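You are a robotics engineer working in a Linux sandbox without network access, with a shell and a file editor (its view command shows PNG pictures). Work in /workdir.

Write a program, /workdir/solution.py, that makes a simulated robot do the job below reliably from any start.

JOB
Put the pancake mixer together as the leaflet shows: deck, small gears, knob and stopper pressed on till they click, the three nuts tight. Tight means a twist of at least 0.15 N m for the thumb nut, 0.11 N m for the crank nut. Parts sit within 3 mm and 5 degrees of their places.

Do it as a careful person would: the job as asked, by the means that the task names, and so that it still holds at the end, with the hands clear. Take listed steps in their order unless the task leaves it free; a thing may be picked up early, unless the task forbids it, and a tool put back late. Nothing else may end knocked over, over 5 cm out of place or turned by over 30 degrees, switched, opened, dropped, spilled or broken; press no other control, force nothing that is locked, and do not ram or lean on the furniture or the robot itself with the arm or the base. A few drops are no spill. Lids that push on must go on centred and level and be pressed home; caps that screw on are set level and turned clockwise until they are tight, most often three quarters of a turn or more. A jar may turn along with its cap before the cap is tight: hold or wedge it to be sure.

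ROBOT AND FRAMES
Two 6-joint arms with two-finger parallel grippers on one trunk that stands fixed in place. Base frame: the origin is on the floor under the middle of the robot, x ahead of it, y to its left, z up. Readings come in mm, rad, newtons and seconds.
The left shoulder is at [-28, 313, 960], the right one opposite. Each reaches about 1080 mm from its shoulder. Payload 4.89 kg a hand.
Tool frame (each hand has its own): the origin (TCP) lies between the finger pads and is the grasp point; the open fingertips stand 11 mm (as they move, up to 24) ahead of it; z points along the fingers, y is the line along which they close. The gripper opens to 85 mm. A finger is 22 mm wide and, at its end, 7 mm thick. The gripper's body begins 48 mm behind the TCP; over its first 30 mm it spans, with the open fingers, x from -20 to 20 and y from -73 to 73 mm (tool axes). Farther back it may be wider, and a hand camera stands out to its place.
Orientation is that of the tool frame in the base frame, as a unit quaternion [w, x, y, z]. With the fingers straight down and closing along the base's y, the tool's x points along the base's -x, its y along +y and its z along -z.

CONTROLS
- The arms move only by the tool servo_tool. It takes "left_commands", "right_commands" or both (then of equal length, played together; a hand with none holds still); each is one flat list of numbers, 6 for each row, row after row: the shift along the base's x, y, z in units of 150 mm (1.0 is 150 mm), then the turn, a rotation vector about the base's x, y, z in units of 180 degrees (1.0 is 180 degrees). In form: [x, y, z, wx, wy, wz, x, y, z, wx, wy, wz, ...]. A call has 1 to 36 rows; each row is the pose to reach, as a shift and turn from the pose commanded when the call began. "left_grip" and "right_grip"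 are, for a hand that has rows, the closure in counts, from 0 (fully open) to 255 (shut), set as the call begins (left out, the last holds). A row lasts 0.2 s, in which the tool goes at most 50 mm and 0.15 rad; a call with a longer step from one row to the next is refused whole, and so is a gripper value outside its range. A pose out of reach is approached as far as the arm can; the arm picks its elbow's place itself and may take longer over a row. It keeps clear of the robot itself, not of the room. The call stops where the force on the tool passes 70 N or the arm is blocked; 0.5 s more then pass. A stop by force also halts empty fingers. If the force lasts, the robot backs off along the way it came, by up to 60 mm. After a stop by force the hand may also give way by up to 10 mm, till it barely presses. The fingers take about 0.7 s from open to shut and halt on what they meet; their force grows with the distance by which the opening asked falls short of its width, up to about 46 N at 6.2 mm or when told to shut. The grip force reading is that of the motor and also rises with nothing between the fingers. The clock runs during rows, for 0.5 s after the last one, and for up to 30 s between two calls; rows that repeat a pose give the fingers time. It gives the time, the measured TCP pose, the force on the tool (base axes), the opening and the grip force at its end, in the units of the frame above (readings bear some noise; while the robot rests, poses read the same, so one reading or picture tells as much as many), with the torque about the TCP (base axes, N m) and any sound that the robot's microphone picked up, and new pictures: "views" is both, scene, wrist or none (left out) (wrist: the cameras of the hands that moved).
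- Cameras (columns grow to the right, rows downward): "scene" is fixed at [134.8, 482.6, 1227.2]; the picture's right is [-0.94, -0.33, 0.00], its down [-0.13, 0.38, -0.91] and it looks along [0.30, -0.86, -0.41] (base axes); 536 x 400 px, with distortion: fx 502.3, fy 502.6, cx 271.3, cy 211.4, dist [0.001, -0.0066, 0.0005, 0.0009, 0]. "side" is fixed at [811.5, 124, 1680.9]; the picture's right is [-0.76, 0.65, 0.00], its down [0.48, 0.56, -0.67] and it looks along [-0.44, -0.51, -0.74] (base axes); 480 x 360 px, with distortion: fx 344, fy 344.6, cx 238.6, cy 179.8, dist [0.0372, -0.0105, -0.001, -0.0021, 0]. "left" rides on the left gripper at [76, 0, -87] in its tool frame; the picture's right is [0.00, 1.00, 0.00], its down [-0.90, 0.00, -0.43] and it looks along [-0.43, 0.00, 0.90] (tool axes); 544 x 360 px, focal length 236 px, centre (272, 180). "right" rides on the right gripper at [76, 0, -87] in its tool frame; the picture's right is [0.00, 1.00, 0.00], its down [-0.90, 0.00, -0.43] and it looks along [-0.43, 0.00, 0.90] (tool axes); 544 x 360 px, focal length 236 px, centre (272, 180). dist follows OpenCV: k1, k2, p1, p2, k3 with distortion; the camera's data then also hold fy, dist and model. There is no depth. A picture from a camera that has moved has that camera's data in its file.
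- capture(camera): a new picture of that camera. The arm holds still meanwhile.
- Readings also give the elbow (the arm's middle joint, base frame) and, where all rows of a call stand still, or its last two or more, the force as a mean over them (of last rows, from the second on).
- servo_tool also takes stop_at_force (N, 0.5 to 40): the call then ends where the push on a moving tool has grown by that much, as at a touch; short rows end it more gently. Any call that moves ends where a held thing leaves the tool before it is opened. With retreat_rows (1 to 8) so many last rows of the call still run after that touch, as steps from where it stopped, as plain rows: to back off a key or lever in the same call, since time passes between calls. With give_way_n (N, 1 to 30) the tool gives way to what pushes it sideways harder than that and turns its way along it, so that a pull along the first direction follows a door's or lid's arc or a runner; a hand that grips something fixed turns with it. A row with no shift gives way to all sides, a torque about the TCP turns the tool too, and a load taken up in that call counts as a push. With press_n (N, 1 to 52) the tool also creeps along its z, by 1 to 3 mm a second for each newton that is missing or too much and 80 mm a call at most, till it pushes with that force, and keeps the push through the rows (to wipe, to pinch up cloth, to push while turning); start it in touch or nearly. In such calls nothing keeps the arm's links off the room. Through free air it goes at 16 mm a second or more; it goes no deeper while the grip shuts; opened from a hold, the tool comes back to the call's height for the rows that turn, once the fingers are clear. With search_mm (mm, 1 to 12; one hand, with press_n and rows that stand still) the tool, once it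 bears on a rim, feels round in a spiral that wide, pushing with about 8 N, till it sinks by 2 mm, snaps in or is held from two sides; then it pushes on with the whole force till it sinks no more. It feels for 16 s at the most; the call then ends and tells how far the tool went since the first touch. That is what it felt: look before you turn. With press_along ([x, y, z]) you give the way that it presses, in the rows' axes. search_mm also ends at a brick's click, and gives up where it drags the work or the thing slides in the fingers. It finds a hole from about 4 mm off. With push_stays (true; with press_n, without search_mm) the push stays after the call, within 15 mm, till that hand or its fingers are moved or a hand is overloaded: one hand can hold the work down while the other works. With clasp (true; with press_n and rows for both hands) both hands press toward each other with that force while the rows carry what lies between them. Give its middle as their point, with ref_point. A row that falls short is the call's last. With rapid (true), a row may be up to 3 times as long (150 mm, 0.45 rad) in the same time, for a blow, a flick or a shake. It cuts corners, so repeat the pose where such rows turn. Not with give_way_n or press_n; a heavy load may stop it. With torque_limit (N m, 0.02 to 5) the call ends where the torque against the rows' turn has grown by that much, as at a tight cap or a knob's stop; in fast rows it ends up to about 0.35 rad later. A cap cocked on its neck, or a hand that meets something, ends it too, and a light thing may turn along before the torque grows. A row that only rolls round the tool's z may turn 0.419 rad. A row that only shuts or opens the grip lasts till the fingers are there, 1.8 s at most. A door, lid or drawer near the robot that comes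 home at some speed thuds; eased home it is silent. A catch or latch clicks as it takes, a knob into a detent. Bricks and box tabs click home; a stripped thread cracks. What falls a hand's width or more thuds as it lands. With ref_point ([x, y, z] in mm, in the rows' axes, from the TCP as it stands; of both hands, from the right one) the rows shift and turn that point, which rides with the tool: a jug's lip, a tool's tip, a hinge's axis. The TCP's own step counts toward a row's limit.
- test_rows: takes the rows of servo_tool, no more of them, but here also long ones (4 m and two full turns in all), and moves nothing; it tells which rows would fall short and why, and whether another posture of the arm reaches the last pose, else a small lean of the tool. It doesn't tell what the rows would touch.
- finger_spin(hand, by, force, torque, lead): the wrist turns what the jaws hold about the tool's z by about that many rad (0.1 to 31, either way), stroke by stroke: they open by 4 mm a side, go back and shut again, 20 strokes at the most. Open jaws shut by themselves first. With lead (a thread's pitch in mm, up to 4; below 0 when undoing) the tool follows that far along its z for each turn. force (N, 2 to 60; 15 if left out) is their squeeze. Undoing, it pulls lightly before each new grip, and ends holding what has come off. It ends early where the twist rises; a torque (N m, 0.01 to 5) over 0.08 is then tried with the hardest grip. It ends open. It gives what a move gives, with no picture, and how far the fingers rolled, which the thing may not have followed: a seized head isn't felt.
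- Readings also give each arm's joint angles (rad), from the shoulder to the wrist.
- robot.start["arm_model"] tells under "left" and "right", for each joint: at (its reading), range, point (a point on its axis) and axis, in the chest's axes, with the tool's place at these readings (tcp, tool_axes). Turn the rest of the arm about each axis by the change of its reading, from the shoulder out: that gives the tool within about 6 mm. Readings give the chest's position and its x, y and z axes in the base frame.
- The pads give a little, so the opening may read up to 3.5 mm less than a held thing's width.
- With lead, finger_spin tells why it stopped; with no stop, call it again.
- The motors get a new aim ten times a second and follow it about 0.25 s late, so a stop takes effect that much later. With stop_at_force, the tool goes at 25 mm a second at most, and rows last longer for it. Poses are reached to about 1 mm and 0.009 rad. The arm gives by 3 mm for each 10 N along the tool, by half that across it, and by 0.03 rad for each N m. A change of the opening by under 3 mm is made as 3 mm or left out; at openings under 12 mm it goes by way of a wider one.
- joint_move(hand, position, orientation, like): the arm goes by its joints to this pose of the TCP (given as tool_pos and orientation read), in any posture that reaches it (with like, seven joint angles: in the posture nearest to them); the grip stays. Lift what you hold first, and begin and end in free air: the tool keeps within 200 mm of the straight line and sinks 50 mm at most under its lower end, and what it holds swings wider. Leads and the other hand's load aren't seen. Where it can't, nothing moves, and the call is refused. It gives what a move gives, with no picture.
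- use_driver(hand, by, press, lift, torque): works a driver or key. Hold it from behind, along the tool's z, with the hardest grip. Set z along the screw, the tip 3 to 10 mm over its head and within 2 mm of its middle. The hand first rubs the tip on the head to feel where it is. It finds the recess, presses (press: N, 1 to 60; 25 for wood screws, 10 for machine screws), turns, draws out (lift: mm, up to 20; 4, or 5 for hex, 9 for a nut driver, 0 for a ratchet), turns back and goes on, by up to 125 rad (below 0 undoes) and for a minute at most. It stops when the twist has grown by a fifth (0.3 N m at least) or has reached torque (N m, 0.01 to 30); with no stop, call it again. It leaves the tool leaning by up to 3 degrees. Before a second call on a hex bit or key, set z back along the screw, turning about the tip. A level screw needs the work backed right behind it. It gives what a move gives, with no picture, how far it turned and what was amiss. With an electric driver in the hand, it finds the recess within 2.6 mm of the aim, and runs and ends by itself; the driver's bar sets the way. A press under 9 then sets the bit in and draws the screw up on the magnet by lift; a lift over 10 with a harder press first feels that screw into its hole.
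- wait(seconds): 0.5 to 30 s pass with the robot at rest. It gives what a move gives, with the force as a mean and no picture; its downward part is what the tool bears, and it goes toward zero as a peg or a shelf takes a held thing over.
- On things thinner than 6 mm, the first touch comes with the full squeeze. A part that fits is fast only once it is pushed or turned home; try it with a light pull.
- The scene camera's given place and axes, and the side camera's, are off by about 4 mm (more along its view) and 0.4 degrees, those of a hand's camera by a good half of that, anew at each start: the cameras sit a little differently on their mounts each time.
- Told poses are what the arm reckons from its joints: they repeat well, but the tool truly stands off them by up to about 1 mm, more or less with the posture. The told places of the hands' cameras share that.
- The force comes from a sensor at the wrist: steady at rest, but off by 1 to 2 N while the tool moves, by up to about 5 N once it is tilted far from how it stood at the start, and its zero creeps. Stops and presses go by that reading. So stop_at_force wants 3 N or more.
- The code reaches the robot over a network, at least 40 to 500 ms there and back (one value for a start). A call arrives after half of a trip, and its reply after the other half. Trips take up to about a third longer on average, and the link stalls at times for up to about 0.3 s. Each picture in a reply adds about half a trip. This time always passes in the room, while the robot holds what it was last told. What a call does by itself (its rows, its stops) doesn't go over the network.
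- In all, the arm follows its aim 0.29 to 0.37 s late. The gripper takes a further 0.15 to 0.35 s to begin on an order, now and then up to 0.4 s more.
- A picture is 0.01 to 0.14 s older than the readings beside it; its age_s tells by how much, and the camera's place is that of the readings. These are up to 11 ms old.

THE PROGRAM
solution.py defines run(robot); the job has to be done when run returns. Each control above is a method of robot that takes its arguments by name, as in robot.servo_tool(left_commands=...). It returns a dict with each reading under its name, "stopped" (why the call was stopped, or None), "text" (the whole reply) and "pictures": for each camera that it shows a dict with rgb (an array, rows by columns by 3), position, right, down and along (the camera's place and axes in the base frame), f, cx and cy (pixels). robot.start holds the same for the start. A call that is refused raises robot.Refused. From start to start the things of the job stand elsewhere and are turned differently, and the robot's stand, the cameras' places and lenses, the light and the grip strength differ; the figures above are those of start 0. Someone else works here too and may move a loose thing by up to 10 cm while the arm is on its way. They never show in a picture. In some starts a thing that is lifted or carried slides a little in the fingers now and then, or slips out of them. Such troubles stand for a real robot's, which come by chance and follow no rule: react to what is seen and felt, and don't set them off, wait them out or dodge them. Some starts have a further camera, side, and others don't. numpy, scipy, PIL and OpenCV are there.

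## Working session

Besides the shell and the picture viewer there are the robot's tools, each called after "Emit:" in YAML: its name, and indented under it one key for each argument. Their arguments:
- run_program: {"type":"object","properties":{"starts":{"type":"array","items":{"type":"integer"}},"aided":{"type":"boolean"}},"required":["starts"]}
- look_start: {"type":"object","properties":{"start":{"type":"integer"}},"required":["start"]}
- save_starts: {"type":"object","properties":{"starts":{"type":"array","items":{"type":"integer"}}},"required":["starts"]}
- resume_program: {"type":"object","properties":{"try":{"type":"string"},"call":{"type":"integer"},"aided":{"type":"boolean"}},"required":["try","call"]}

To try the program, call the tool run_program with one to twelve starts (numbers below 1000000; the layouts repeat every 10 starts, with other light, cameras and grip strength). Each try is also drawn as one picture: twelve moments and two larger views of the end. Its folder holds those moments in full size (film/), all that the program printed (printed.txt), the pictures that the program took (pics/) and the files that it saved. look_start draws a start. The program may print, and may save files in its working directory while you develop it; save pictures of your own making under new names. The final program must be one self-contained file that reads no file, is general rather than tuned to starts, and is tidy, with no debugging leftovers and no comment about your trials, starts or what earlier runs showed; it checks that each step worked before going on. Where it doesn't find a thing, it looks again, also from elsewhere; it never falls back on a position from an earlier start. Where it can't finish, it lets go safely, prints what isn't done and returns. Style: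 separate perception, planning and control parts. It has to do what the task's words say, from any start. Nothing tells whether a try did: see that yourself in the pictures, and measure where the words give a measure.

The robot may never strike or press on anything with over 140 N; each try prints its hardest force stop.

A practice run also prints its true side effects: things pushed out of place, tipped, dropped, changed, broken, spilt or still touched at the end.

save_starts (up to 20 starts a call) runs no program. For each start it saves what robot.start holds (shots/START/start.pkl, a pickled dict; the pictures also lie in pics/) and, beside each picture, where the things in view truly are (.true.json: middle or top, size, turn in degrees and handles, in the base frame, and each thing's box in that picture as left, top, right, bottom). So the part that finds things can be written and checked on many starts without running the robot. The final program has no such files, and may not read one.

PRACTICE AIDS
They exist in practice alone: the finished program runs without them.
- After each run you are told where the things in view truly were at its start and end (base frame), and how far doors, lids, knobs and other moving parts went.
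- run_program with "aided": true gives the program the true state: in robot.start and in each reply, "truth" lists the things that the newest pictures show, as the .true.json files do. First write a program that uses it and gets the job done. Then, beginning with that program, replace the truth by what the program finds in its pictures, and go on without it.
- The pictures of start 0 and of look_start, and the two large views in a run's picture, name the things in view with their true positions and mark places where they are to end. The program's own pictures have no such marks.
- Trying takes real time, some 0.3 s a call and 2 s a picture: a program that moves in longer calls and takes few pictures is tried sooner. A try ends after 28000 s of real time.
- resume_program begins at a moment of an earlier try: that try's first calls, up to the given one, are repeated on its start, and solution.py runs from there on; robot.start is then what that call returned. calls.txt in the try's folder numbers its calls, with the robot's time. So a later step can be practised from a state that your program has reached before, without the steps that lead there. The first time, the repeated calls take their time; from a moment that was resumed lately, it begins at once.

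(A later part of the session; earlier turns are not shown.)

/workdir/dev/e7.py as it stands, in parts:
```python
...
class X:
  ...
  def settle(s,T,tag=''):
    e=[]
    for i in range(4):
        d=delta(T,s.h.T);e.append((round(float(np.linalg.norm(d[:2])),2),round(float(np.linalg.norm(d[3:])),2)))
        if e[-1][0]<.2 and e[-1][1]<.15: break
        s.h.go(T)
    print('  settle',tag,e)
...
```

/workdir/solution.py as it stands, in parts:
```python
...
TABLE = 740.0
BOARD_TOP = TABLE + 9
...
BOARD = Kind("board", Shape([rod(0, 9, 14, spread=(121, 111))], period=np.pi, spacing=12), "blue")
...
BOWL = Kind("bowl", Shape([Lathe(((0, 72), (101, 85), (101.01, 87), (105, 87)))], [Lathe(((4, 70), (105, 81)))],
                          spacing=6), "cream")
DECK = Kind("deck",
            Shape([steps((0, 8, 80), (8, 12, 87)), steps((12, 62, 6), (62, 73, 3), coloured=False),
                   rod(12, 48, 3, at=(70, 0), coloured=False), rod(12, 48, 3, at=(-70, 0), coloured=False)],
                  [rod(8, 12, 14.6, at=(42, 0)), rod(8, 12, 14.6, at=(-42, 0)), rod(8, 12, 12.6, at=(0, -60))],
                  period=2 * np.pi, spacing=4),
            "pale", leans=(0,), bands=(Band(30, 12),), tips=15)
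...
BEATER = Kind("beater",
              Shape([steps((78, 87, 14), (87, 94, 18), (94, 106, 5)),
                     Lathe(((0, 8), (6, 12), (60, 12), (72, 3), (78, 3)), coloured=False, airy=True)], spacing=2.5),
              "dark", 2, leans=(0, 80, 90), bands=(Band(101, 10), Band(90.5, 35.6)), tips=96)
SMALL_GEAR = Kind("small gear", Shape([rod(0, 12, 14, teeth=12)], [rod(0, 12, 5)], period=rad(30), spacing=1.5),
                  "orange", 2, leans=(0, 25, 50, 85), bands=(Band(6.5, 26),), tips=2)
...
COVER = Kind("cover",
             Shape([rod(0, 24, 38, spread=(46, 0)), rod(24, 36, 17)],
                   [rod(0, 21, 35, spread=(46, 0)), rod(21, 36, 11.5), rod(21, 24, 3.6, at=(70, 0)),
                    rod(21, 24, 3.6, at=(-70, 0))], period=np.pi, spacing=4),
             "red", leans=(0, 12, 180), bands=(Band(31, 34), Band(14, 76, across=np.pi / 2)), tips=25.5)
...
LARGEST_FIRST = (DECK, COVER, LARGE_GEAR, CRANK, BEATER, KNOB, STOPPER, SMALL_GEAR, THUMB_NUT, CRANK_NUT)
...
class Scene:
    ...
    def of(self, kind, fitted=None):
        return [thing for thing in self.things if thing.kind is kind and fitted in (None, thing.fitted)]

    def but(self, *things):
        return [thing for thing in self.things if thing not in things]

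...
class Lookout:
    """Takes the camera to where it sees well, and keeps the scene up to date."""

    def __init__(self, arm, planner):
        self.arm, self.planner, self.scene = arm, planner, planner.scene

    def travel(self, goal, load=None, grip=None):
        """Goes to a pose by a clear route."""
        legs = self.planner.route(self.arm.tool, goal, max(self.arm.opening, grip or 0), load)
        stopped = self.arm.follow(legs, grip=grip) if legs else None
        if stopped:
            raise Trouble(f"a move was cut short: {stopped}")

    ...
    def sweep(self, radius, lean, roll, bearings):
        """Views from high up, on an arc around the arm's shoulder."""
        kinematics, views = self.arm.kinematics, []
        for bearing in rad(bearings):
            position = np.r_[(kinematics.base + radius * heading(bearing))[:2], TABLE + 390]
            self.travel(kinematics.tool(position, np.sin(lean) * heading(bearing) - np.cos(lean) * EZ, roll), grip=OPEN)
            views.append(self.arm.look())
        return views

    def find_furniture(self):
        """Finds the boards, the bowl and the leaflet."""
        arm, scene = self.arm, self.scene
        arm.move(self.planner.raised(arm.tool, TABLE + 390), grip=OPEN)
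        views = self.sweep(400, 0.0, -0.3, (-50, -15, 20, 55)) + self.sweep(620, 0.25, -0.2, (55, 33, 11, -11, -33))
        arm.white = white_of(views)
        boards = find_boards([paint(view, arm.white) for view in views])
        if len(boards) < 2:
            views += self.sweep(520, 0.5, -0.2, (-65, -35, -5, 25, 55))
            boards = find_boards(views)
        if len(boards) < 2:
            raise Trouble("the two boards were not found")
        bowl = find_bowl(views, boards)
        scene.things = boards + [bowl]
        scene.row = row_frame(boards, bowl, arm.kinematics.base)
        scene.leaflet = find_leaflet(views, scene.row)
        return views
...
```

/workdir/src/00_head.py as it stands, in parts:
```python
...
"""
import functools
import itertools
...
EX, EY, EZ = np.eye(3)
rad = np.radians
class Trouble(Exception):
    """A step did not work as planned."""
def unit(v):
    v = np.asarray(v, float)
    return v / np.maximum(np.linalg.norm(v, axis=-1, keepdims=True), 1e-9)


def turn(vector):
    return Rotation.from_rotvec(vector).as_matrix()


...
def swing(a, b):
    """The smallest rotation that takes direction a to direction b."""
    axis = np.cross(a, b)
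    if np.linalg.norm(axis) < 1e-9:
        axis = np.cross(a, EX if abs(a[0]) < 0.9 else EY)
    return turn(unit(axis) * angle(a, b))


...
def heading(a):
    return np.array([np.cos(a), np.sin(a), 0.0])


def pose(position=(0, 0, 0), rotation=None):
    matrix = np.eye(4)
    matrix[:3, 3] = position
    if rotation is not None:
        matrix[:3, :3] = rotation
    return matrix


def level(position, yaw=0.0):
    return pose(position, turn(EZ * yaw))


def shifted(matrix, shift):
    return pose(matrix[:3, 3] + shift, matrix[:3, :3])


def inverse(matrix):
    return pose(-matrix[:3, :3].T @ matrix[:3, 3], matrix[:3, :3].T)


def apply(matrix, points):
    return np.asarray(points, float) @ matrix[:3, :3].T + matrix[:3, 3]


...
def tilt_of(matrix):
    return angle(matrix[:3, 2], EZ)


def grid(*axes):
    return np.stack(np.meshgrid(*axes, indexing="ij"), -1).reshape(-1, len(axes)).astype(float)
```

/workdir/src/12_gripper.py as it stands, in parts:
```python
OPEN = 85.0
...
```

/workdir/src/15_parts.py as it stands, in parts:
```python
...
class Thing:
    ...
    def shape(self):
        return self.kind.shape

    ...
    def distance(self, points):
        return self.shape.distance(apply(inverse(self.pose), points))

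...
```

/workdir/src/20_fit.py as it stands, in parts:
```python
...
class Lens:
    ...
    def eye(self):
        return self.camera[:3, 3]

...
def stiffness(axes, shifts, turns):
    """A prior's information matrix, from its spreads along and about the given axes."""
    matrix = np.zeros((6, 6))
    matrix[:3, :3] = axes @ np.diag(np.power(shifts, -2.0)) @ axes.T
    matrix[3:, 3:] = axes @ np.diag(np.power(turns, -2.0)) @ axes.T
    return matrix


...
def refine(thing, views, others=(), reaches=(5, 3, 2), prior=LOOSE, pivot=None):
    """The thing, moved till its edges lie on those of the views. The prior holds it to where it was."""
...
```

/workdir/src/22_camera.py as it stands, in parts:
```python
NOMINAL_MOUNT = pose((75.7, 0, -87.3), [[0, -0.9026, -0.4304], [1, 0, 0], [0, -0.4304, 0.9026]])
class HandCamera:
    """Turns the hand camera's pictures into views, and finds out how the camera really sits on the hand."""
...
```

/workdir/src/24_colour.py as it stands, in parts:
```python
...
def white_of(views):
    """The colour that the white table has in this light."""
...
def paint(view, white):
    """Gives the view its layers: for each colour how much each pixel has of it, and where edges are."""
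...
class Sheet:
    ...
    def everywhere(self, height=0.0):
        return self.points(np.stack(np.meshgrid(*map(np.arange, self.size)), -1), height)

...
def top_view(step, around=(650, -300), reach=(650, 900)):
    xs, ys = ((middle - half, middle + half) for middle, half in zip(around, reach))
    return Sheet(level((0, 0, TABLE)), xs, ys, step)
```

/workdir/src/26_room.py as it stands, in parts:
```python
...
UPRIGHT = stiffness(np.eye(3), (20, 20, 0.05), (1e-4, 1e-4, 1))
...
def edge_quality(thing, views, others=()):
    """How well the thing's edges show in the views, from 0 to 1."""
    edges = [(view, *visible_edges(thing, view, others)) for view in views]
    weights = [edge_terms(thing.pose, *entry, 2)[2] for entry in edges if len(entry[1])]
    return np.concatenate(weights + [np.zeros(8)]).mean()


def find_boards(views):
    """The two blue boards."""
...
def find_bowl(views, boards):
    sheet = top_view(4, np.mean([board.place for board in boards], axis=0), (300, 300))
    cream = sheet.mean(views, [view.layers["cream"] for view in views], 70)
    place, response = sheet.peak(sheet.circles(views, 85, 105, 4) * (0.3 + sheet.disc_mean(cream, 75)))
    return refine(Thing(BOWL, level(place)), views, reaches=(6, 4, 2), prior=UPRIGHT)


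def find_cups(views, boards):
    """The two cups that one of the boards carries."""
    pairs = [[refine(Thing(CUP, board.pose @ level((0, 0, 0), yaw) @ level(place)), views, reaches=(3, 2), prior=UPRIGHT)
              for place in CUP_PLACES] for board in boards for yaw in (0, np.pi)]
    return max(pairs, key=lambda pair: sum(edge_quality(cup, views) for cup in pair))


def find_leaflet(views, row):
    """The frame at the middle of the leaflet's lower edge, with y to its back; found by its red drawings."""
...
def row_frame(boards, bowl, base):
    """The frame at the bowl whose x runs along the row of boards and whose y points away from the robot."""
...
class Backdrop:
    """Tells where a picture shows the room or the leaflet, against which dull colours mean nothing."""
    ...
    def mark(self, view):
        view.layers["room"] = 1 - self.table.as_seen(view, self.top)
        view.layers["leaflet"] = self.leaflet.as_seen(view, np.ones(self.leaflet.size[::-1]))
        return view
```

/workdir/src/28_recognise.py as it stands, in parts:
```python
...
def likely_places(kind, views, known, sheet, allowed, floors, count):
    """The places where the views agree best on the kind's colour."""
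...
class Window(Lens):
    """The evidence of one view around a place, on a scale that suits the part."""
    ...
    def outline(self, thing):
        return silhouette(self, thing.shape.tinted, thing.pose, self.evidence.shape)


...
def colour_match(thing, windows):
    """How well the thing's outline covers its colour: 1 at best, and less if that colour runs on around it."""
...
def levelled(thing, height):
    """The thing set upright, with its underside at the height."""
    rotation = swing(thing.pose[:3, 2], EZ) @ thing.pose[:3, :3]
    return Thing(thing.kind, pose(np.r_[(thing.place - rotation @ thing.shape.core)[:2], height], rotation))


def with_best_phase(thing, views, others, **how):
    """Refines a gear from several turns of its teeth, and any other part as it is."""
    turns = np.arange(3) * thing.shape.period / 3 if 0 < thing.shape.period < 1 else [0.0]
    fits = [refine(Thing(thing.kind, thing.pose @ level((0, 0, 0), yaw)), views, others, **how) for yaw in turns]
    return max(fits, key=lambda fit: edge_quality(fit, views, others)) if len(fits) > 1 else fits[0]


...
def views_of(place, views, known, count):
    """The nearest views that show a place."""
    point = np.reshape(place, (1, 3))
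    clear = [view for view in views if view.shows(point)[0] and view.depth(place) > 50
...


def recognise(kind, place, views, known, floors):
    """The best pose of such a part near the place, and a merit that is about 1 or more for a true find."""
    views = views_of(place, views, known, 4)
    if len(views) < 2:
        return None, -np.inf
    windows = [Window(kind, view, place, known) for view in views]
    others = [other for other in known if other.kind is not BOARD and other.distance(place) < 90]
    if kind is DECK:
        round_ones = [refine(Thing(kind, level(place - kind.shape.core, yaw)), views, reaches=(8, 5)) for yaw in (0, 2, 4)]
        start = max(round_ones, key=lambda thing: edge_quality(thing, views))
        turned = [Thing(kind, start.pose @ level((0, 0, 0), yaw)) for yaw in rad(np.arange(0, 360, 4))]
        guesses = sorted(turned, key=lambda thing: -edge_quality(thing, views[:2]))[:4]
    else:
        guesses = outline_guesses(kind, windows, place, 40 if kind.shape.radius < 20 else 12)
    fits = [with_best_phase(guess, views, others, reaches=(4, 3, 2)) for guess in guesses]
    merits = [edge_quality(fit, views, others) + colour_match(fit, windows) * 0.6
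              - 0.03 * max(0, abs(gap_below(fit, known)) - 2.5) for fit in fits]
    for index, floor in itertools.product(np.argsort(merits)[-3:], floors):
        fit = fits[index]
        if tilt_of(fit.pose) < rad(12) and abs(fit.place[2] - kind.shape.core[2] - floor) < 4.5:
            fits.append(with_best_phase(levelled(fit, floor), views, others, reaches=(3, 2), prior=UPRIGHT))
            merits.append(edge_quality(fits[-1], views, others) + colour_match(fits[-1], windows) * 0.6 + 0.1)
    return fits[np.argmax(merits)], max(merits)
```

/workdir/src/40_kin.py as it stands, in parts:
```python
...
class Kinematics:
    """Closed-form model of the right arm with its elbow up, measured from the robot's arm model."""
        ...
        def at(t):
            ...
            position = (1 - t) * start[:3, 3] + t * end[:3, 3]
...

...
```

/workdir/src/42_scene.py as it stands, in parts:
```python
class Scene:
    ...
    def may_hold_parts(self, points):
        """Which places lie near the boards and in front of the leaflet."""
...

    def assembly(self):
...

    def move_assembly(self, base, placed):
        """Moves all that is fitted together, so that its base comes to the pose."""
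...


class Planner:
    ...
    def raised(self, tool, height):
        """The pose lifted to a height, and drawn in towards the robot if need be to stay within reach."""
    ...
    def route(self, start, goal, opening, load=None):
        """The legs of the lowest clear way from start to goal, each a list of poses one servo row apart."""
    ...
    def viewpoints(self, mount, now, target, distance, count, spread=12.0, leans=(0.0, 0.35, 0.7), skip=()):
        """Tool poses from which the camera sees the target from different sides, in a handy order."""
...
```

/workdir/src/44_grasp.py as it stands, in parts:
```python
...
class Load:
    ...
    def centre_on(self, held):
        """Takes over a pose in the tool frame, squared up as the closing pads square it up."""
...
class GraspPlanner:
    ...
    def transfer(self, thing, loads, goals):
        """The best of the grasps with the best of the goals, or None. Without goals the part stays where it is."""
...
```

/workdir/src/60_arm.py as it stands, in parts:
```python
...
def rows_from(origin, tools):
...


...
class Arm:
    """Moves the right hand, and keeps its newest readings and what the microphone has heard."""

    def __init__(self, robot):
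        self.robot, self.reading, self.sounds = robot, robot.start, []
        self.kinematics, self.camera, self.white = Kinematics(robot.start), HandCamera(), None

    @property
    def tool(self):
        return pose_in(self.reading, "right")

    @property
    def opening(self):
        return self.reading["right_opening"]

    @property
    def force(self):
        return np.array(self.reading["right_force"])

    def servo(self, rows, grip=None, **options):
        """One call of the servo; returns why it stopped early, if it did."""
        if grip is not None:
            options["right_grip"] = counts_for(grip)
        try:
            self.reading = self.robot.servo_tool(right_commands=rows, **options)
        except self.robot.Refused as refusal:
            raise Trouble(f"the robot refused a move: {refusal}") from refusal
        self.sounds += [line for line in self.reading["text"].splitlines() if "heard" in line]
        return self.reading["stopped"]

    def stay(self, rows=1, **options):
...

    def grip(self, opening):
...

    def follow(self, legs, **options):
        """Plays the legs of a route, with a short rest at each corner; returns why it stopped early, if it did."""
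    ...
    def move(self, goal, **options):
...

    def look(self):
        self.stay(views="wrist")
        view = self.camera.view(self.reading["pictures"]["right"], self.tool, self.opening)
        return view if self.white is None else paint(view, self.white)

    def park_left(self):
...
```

View /workdir/tmp/b.png

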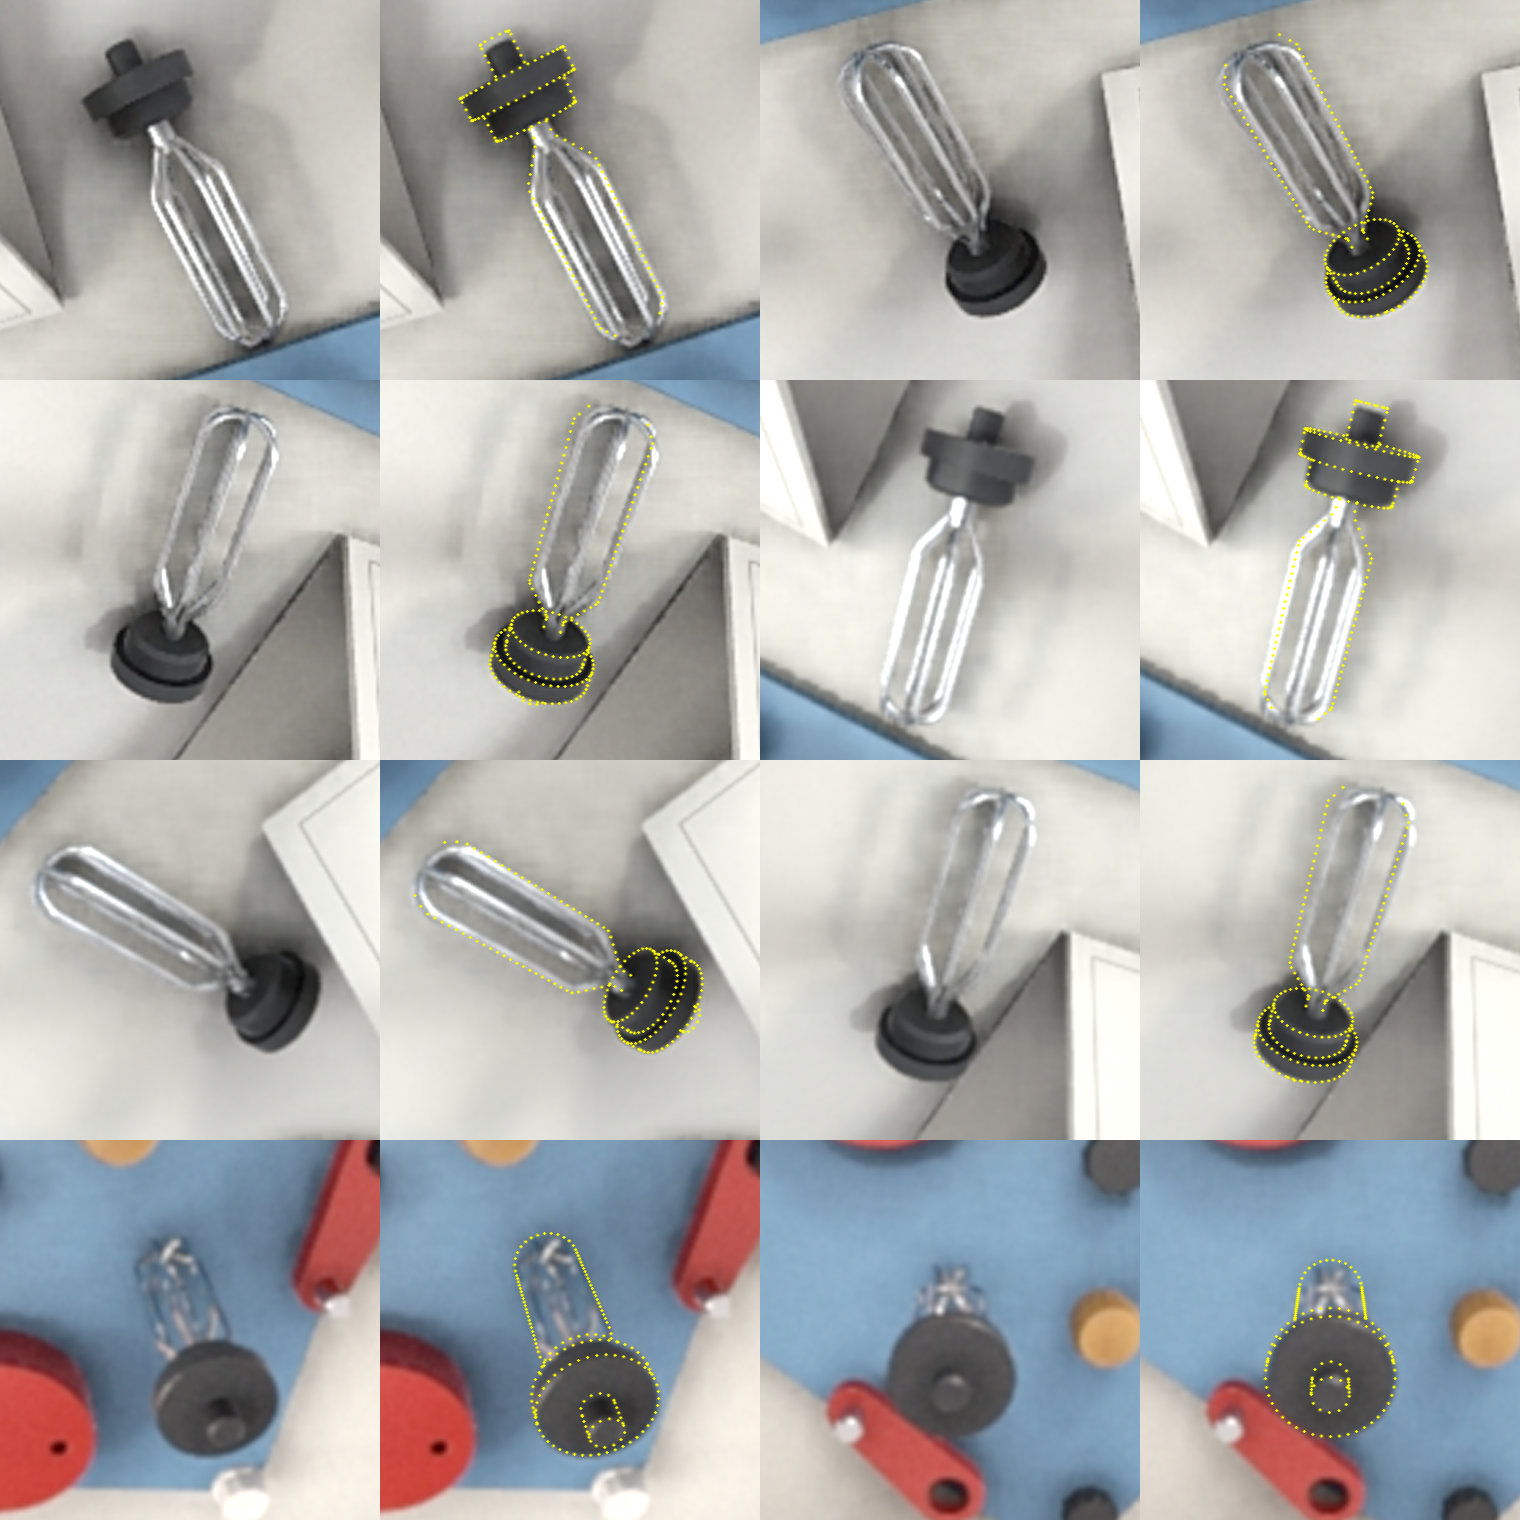

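```bash
cd /workdir && python3 - <<'EOF'
def sub(f,a,b,n=1):
    s=open(f).read(); assert a in s,(f,a); open(f,'w').write(s.replace(a,b,n))
f='src/28_recognise.py'
sub(f,'''def with_best_phase(''','''def laid_down(beater, known):
    """The beater resting on its collar and on the end of its cage, whose wires show too poorly to tell its tilt."""
    along, collar = unit(beater.pose[:3, 2] * (1, 1, 0)), apply(beater.pose, (0, 0, 90.5))
    ends = np.array([collar, collar - 82 * along]) * (1, 1, 0) + (TABLE + 4) * EZ
    on_board = np.any([board.distance(ends) < 0 for board in known if board.kind is BOARD], axis=0)
    ends[:, 2] = np.where(on_board, BOARD_TOP, TABLE) + (17.9, 12.8)
    rotation = swing(EZ, ends[0] - ends[1])
    return Thing(BEATER, pose(ends[0] - rotation @ (0, 0, 90.5), rotation))


def with_best_phase(''')
s=open(f).read()
a=s.index('    for index, floor in itertools.product(np.argsort')
s=s[:a]+'''    for fit in [fits[index] for index in np.argsort(merits)[-3:]]:
        resting = [levelled(fit, floor) for floor in floors if tilt_of(fit.pose) < rad(12)]
        resting += [laid_down(fit, known)] if kind is BEATER and abs(fit.pose[2, 2]) < 0.3 else []
        for guess in (guess for guess in resting if abs(guess.place[2] - fit.place[2]) < 4.5):
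            fits.append(with_best_phase(guess, views, others, reaches=(3, 2), prior=UPRIGHT))
            merits.append(edge_quality(fits[-1], views, others) + colour_match(fits[-1], windows) * 0.6 + 0.1)
    best = fits[np.argmax(merits)]
    if kind is SMALL_GEAR and tilt_of(best.pose) > np.pi / 2:
        best.pose = best.pose @ pose((0, 0, kind.shape.height), turn(EX * np.pi))
    return best, max(merits)


def is_missing(thing, views, known):
    """Whether views that would show the thing show hardly any of its colour there."""
    windows = [Window(thing.kind, view, thing.place, known) for view in views_of(thing.place, views, known, 3)]
    shown = [np.sum(window.evidence * mask) / max(mask.sum(), 1) for window in windows for mask in [window.outline(thing)]]
    return bool(shown) and shown[-1] < -0.45
'''
open(f,'w').write(s)

f='src/60_arm.py'
sub(f,'''        self.kinematics, self.camera, self.white = Kinematics(robot.start), HandCamera(), None
''','''        self.kinematics, self.camera = Kinematics(robot.start), HandCamera()
''')
sub(f,'''    def look(self):
        self.stay(views="wrist")
        view = self.camera.view(self.reading["pictures"]["right"], self.tool, self.opening)
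        return view if self.white is None else paint(view, self.white)
''','''    def feel(self, goal, force, pace=2.5):
        """Goes slowly to the goal, by `pace` in each row; returns whether it met something on the way."""
        origin = self.tool
        count = int(np.clip(np.linalg.norm((goal - origin)[:3, 3]) / pace + 1, 1, 35))
        rows = np.outer(np.minimum(np.arange(1, count + 2) / count, 1), rows_from(origin, [goal]))
        return bool(self.servo(rows.ravel().tolist(), stop_at_force=force))

    def roll(self, by, about, sink=0.0, pace=0.4, **options):
        """Turns the hand clockwise as seen from above, and brings its axis to the vertical through a point."""
        origin, count = self.tool, int(abs(by) / pace) + 1
        shift = np.r_[(about - origin[:3, 3])[:2], -sink]
        rows = [np.r_[shift * share / 150, -by * share / np.pi * EZ] for share in np.arange(1, count + 1) / count]
        return self.servo(np.ravel(rows).tolist(), **options)

    def look(self):
        self.stay(views="wrist")
        return self.camera.view(self.reading["pictures"]["right"], self.tool, self.opening)
''')
sub(f,'''    def servo(self''','''    @property
    def twist(self):
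        return self.reading["right_torque"][2]

    def heard(self, *words):
        return any(word in sound for sound in self.sounds for word in words)

    def servo(self''')
EOF
cat > src/62_eyes.py <<'EOF'

# ======================================================================================
# Control: looking around
# ======================================================================================

SURE, LIKELY, POSSIBLE = 0.75, 0.58, 0.4


class Lookout:
    """Takes the camera to where it sees well, and keeps the scene up to date."""

    def __init__(self, arm, planner):
        self.arm, self.planner, self.scene = arm, planner, planner.scene
        self.white, self.backdrop, self.assembly_views = None, None, []

    def travel(self, goal, load=None, grip=None):
        """Goes to a pose by a clear route."""
        legs = self.planner.route(self.arm.tool, goal, max(self.arm.opening, grip or 0), load)
        stopped = self.arm.follow(legs, grip=grip) if legs else None
        if stopped:
            raise Trouble(f"a move was cut short: {stopped}")

    def look(self):
        view = self.arm.look()
        return self.backdrop.mark(paint(view, self.white)) if self.backdrop else view

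    def views_around(self, target, distance, count, **how):
        views = []
        for tool in self.planner.viewpoints(self.arm.camera.mount, self.arm.tool, target, distance, count, **how):
            with contextlib.suppress(Trouble):
                self.travel(tool, grip=OPEN)
                views.append(self.look())
        return views

    def overview(self, place, spread=60):
        """Four views of the surroundings of a place."""
        corners = [np.r_[place[:2], TABLE + 15] + self.scene.row[:3, :2] @ corner * spread
                   for corner in ((-1, -1), (-1, 1), (1, 1), (1, -1))]
        return [view for corner in corners for view in self.views_around(corner, 290, 1)]

    def sweep(self, radius, lean, roll, bearings):
        """Views from high up, on an arc around the arm's shoulder."""
        kinematics, views = self.arm.kinematics, []
        for bearing in rad(bearings):
            position = np.r_[(kinematics.base + radius * heading(bearing))[:2], TABLE + 390]
            self.travel(kinematics.tool(position, np.sin(lean) * heading(bearing) - np.cos(lean) * EZ, roll), grip=OPEN)
            views.append(self.look())
        return views

    def survey(self):
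        return self.sweep(400, 0.0, -0.3, (-50, -15, 20, 55)) + self.sweep(620, 0.25, -0.2, (55, 33, 11, -11, -33))

    def find_furniture(self):
        """Finds the boards, the bowl and the leaflet."""
        arm, scene = self.arm, self.scene
        arm.move(self.planner.raised(arm.tool, TABLE + 390), grip=OPEN)
        views = self.survey()
        self.white = white_of(views)
        boards = find_boards([paint(view, self.white) for view in views])
        if len(boards) < 2:
            views += [paint(view, self.white) for view in self.sweep(520, 0.5, -0.2, (-65, -35, -5, 25, 55))]
            boards = find_boards(views)
        if len(boards) < 2:
            raise Trouble("the two boards were not found")
        bowl = find_bowl(views, boards)
        bowl.fitted = True
        scene.things = boards + [bowl]
        scene.row = row_frame(boards, bowl, arm.kinematics.base)
        scene.leaflet = find_leaflet(views, scene.row)
        self.backdrop = Backdrop(views, scene.row, scene.leaflet)
        return [self.backdrop.mark(view) for view in views]

    def calibrate(self, views):
        """Finds the deck, and from views of it how the camera sits on the hand."""
        camera = self.arm.camera
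        for _ in range(4):
            decks = self.candidates(DECK, views, self.scene.row[:3, 3], 700)
            if not decks:
                views = [view for board in self.scene.of(BOARD) for view in self.overview(board.place)]
                continue
            views = self.views_around(decks[0][0].place, 250, 7, leans=(0, 0.45))
            deck, merit = recognise(DECK, decks[0][0].place, views, self.scene.things, self.floors())
            if merit > LIKELY and len(views) > 4:
                deck = camera.calibrate(deck, views)
                qualities = [edge_quality(deck, [view]) for view in views]
                if min(qualities) > 0.55 * max(qualities):
                    self.scene.things.append(deck)
                    return views
            camera.mount = NOMINAL_MOUNT
            views = self.overview(decks[0][0].place)
        raise Trouble("the deck was not found")

    def take_stock(self):
        """Finds all that is on the table. A part that does not show now is sought again when its turn comes."""
        scene = self.scene
        views = self.find_furniture()
        views += self.calibrate(views)
        for view in views:
            view.camera = view.tool @ self.arm.camera.mount
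        for board in sorted(scene.of(BOARD), key=lambda board: np.linalg.norm(board.place - self.arm.tool[:3, 3])):
            views += self.overview(board.place)
        for board in scene.of(BOARD):
            board.pose = refine(board, views, reaches=(3, 2), prior=UPRIGHT).pose
        scene.things += find_cups(views, scene.of(BOARD))
        for kind in LARGEST_FIRST[1:]:
            for _ in range(kind.count):
                scene.things += [thing for thing, merit in self.candidates(kind, views, scene.row[:3, 3], 700)[:1]]
        scene.unexplored = 0.0

    def floors(self):
        """The heights on which a loose part may stand."""
        tops = ((DECK, 12), (COVER, 24.7))
        return [TABLE, BOARD_TOP] + [thing.pose[2, 3] + top for kind, top in tops for thing in self.scene.of(kind, True)]

    def candidates(self, kind, views, around, reach, known=None):
        """The finds of such a part within reach of a place that are not yet known, each with its merit, best first."""
        known, finds = self.scene.things if known is None else known, []
        if len(views) < 2:
            return finds
        sheet = top_view(3 if reach > 150 else 2, around, (reach + 60, reach + 60))
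        cells = sheet.everywhere()
        allowed = self.scene.may_hold_parts(cells) & (np.linalg.norm(cells[..., :2] - around[:2], axis=-1) < reach)
        floors = self.floors()
        for place in likely_places(kind, views, known, sheet, allowed, [TABLE + 5] + floors[2:], 5):
            if all(other.distance(place) > 2 for other in known if other.kind not in (BOARD, BOWL)):
                finds.append(recognise(kind, place, views, known, floors))
                if finds[-1][1] > SURE:
                    break
        return sorted((find for find in finds if find[1] > POSSIBLE), key=lambda find: -find[1])

    def inspect(self, thing):
        """Takes a close look at a loose part and puts its pose right; returns whether it is there."""
        scene = self.scene
        for _ in range(3):
            views = self.views_around(thing.place, 150 + 1.1 * thing.shape.radius, 3, skip=[thing])
            if len(views) > 1 and is_missing(thing, views[-1:], scene.but(thing)):
                views = views[-1:] + self.views_around(thing.place, 250, 2, skip=[thing])
            self.track_neighbours(thing, views)
            found, merit = recognise(thing.kind, thing.place, views, scene.but(thing), self.floors())
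            if merit < LIKELY:
                nearby = self.candidates(thing.kind, views, thing.place, 130, scene.but(thing))
                found, merit = max(nearby + [(found, merit)], key=lambda find: find[1])
            if merit < POSSIBLE:
                return False
            moved, thing.pose = np.linalg.norm(found.place - thing.place), found.pose
            if moved < 25:
                return True
        return False

    def track_neighbours(self, thing, views):
        """Follows up loose parts near this one that are no longer where they were."""
        for other in self.scene.but(thing):
            known = self.scene.but(other)
            loose = other.kind in LARGEST_FIRST and not other.fitted
            if loose and np.linalg.norm(other.place - thing.place) < 200 and is_missing(other, views, known):
                for found, merit in self.candidates(other.kind, views, other.place, 130, known)[:1]:
                    other.pose = found.pose if merit > LIKELY else other.pose

    def locate(self, kind, near):
        """A loose part of the kind with a good pose. It is sought where it was seen, near a place, then everywhere."""
        scene = self.scene
        for thing in sorted(scene.of(kind, False), key=lambda thing: np.linalg.norm(thing.place - near)):
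            if self.inspect(thing):
                return thing
            scene.things.remove(thing)
            near = thing.place
        views = []
        for place, reach in ((near, 220), *((board.place, 300) for board in scene.of(BOARD)), (None, 750)):
            views += self.survey() if place is None else self.overview(place, 80)
            for thing, _ in self.candidates(kind, views, scene.row[:3, 3] if place is None else place, reach)[:3]:
                scene.things.append(thing)
                if self.inspect(thing):
                    return thing
                scene.things.remove(thing)
        raise Trouble(f"no {kind.name} was found")

    def is_still_there(self, thing):
        view, known = self.look(), self.scene.but(thing)
        others = [other for other in known if other.kind is not BOARD and other.distance(thing.place) < 90]
        again = refine(thing, [view], others, prior=stiffness(np.eye(3), (3, 3, 0.1), (0.002, 0.002, 0.05)))
        return (not is_missing(thing, [view], known) and np.linalg.norm(again.place - thing.place) < 2.5
                and edge_quality(again, [view], others) > 0.12)

    def base(self):
        """The thing by whose edges the mixer's place is known."""
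        return (self.scene.of(DECK, True) or self.scene.of(BOWL))[0]

    def follow_assembly(self, views, screens=(), reaches=(3, 2, 2)):
        """Moves the mixer to where the views show it; returns whether the newest of them shows it well."""
        base = self.base()
        screens = [thing for thing in self.scene.assembly() if thing.kind not in (BOWL, DECK)] + list(screens)
        found = refine(base, views, screens, reaches, stiffness(np.eye(3), (10, 10, 0.03), (1e-4, 1e-4, 0.2)))
        fine = edge_quality(found, views[-1:], screens) > 0.2
        if fine:
            self.scene.move_assembly(base, found.pose)
        return fine

    def view_assembly(self, focus):
        """Views of the mixer around a point on it, by which its place is put right."""
        scene = self.scene
        for _ in range(3):
            self.assembly_views = self.views_around(focus, 200, 3, skip=scene.of(BOWL))
            if len(self.assembly_views) > 1 and self.follow_assembly(self.assembly_views, reaches=(6, 4, 2, 2)):
                return self.assembly_views
            base, bowl, views = self.base(), scene.of(BOWL)[0], self.overview(focus)
            on_base = apply(inverse(base.pose), focus)
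            moved = shifted(base.pose, (find_bowl(views, scene.of(BOARD)).place - bowl.place) * (1, 1, 0))
            turns = [Thing(base.kind, moved @ level((0, 0, 0), yaw)) for yaw in rad(np.arange(0, 360, 3))]
            scene.move_assembly(base, max(turns, key=lambda thing: edge_quality(thing, views)).pose)
            focus = apply(base.pose, on_base)
        raise Trouble("the mixer was not found")

    def find_on_seat(self, thing, views):
        """Puts the pose of a part right that was left on the mixer; returns whether it is there."""
        others = [other for other in self.scene.assembly() if other is not thing and other.kind is not BOWL]
        prior = stiffness(np.eye(3), (3, 3, 5), (0.08, 0.08, 0.3))
        fits = [with_best_phase(Thing(thing.kind, shifted(thing.pose, up * EZ)), views, others, reaches=(4, 3, 2), prior=prior)
                for up in (0, 4, -4)]
        best = max(fits, key=lambda fit: edge_quality(fit, views, others))
        there = edge_quality(best, views, others) > 0.22
        if there:
            thing.pose = best.pose
        return there

    def in_hand(self, load, view, shifts, turns):
        """The load's pose in the tool frame as a view shows it, if it keeps to about these spreads."""
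        prior = stiffness(view.tool[:3, :3], shifts, turns)
        found = refine(load.at(view.tool), [view], (), (4, 3, 2), prior, load.pinched)
        return inverse(view.tool) @ found.pose
EOF
sed -i 's/^import functools/import contextlib\nimport functools/' src/00_head.py
cat > src/64_hand.py <<'EOF'

# ======================================================================================
# Control: handling the parts
# ======================================================================================


def peck_offsets(spacing, reach):
    """Places on a honeycomb around the origin, nearest first."""
    cells = grid(np.arange(-4, 5), np.arange(-4, 5)) @ np.array([(1, 0, 0), (0.5, 0.866, 0)]) * spacing
    radii = np.linalg.norm(cells, axis=1).round(2)
    return [cells[i] for i in np.lexsort((np.arctan2(cells[:, 1], cells[:, 0]), radii)) if radii[i] <= reach]


class Hand:
    """Takes, carries, lowers, presses and turns parts."""

    def __init__(self, lookout):
        self.lookout, self.arm, self.scene = lookout, lookout.arm, lookout.scene
        self.load, self.last_held = None, None

    @property
    def thing(self):
        return self.load.at(self.arm.tool)

    def back_off(self, distance=APPROACH):
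        self.arm.move(self.arm.tool @ pose((0, 0, -distance)))

    def take(self, thing, transfer):
        """Closes the fingers on a part; it is not lifted yet."""
        arm, load = self.arm, transfer.load
        tool = thing.pose @ inverse(load.held)
        self.lookout.travel(tool @ pose((0, 0, -APPROACH)), grip=transfer.opening)
        if not self.lookout.is_still_there(thing):
            raise Trouble(f"the {thing.kind.name} is no longer where it was seen")
        blocked = arm.feel(tool @ pose((0, 0, -6)), 6, pace=5) or arm.feel(tool, 6, pace=2)
        if blocked and np.linalg.norm((arm.tool - tool)[:3, 3]) > 2.5:
            self.back_off()
            raise Trouble(f"the fingers met something beside the {thing.kind.name}")
        arm.grip(0)
        if abs(arm.opening - load.band.width) > 4.5:
            arm.grip(transfer.opening)
            self.back_off()
            raise Trouble(f"the fingers did not get hold of the {thing.kind.name}")
        load.centre_on(inverse(arm.tool) @ thing.pose)
        load.held = self.lookout.in_hand(load, self.lookout.look(), (0.3, 0.1, 0.1), (0.002, 0.003, 0.02))
        self.scene.things.remove(thing)
        self.load = load

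    def check_hold(self):
        self.last_held = self.thing.place
        if self.arm.opening < self.load.band.width - 5:
            name, self.load = self.load.kind.name, None
            raise Trouble(f"the {name} has slipped out of the fingers")

    def carry(self, placed):
        """Brings the part to a pose."""
        try:
            self.lookout.travel(placed @ inverse(self.load.held), self.load)
        finally:
            self.check_hold()

    def follow_slide(self, view):
        """Puts the part's pose in the hand right if the view shows that it has slid; returns by how much."""
        load = self.load
        held = self.lookout.in_hand(load, view, (0.5, 0.1, 1.5), (0.002, 0.03, 0.01))
        slide = np.linalg.norm(apply(held, load.kind.shape.middle) - apply(load.held, load.kind.shape.middle))
        if slide > 0.7:
            load.held = held
        return slide

    def let_go(self, fitted=False):
        """Opens the fingers and draws them back; returns the part, which is in the scene again."""
        thing, width = self.thing, self.load.band.width
        thing.fitted, self.load = fitted, None
        self.scene.things.append(thing)
        self.arm.grip(width + 9)
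        self.back_off()
        return thing

    def put_down(self, placed):
        self.carry(shifted(placed, 14 * EZ))
        self.follow_slide(self.lookout.look())
        self.arm.feel(shifted(placed, -8 * EZ) @ inverse(self.load.held), 3, pace=1.5)
        self.check_hold()
        return self.let_go()

    def height_over(self, placed):
        return (self.thing.pose - placed)[:3, 3] @ placed[:3, 2]

    def lower_into(self, placed, step, settle):
        """Lowers the part, and tries places all around if it misses, till it is caught and `settle` says that it stays."""
        arm, up = self.arm, placed[:3, 2]
        above = self.height_over(placed)
        for offset in peck_offsets(0.8, 2.5):
            aim = shifted(placed, offset) @ inverse(self.load.held)
            if offset.any():
                arm.move(shifted(arm.tool, (above - self.height_over(placed)) * up))
                arm.move(shifted(aim, above * up))
            if above < 20 or not arm.feel(shifted(aim, 14 * up), 4, pace=4):
                arm.feel(shifted(aim, -2 * up), 4, pace=1.5)
            self.check_hold()
            above = self.height_over(placed) + 2.5
            if self.height_over(placed) < step.caught and settle():
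                return
        arm.move(shifted(arm.tool, (step.entry + 10 - self.height_over(placed)) * up))
        raise Trouble(f"the {step.kind.name} did not find its seat")

    def press_home(self, placed, step):
        """Presses the part down as it is held; returns whether it stays."""
        for force in step.forces:
            if not self.arm.heard("snap", "click"):
                self.arm.stay(5, press_n=force)
            if not step.clicks and self.height_over(placed) < 1.5:
                return True
        return step.clicks

    def push(self, thing, tool, forces):
        """Presses on a part with the shut fingertips, till it clicks or the forces are through."""
        self.lookout.travel(tool @ pose((0, 0, -25)), grip=0)
        if self.arm.feel(tool @ pose((0, 0, 8)), 4):
            for force in forces:
                if not self.arm.heard("snap", "click"):
                    self.arm.stay(5, press_n=force)
        self.back_off()

    def regrip(self, axis, opening):
        """Lets go of the nut, rolls the hand back to the start of its range, and grips again."""
        arm = self.arm
        arm.grip(self.load.band.width + 9)
        arm.roll(-STROKE / 2 - arm.kinematics.roll(arm.tool), axis)
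        arm.grip(opening)

    def screw(self, placed, step):
        """Runs the nut down its thread and tightens it; returns whether the twist was reached."""
        arm, axis, width = self.arm, self.thing.pose[:3, 3], self.load.band.width
        idle = arm.twist
        for stroke in range(12):
            self.regrip(axis, width - 2.7 if stroke else 0)
            options = {"sink": 0.9} if stroke else {"press_n": 4}
            if arm.roll(STROKE, axis, torque_limit=0.07, **options):
                break
        self.regrip(axis, 0)
        for _ in range(45):
            arm.roll(0.11, axis, pace=0.06, press_n=12)
            if abs(arm.twist - idle) > step.twist:
                return True
        return False


STROKE = 5.6
EOF
```

```text
(no output)
```

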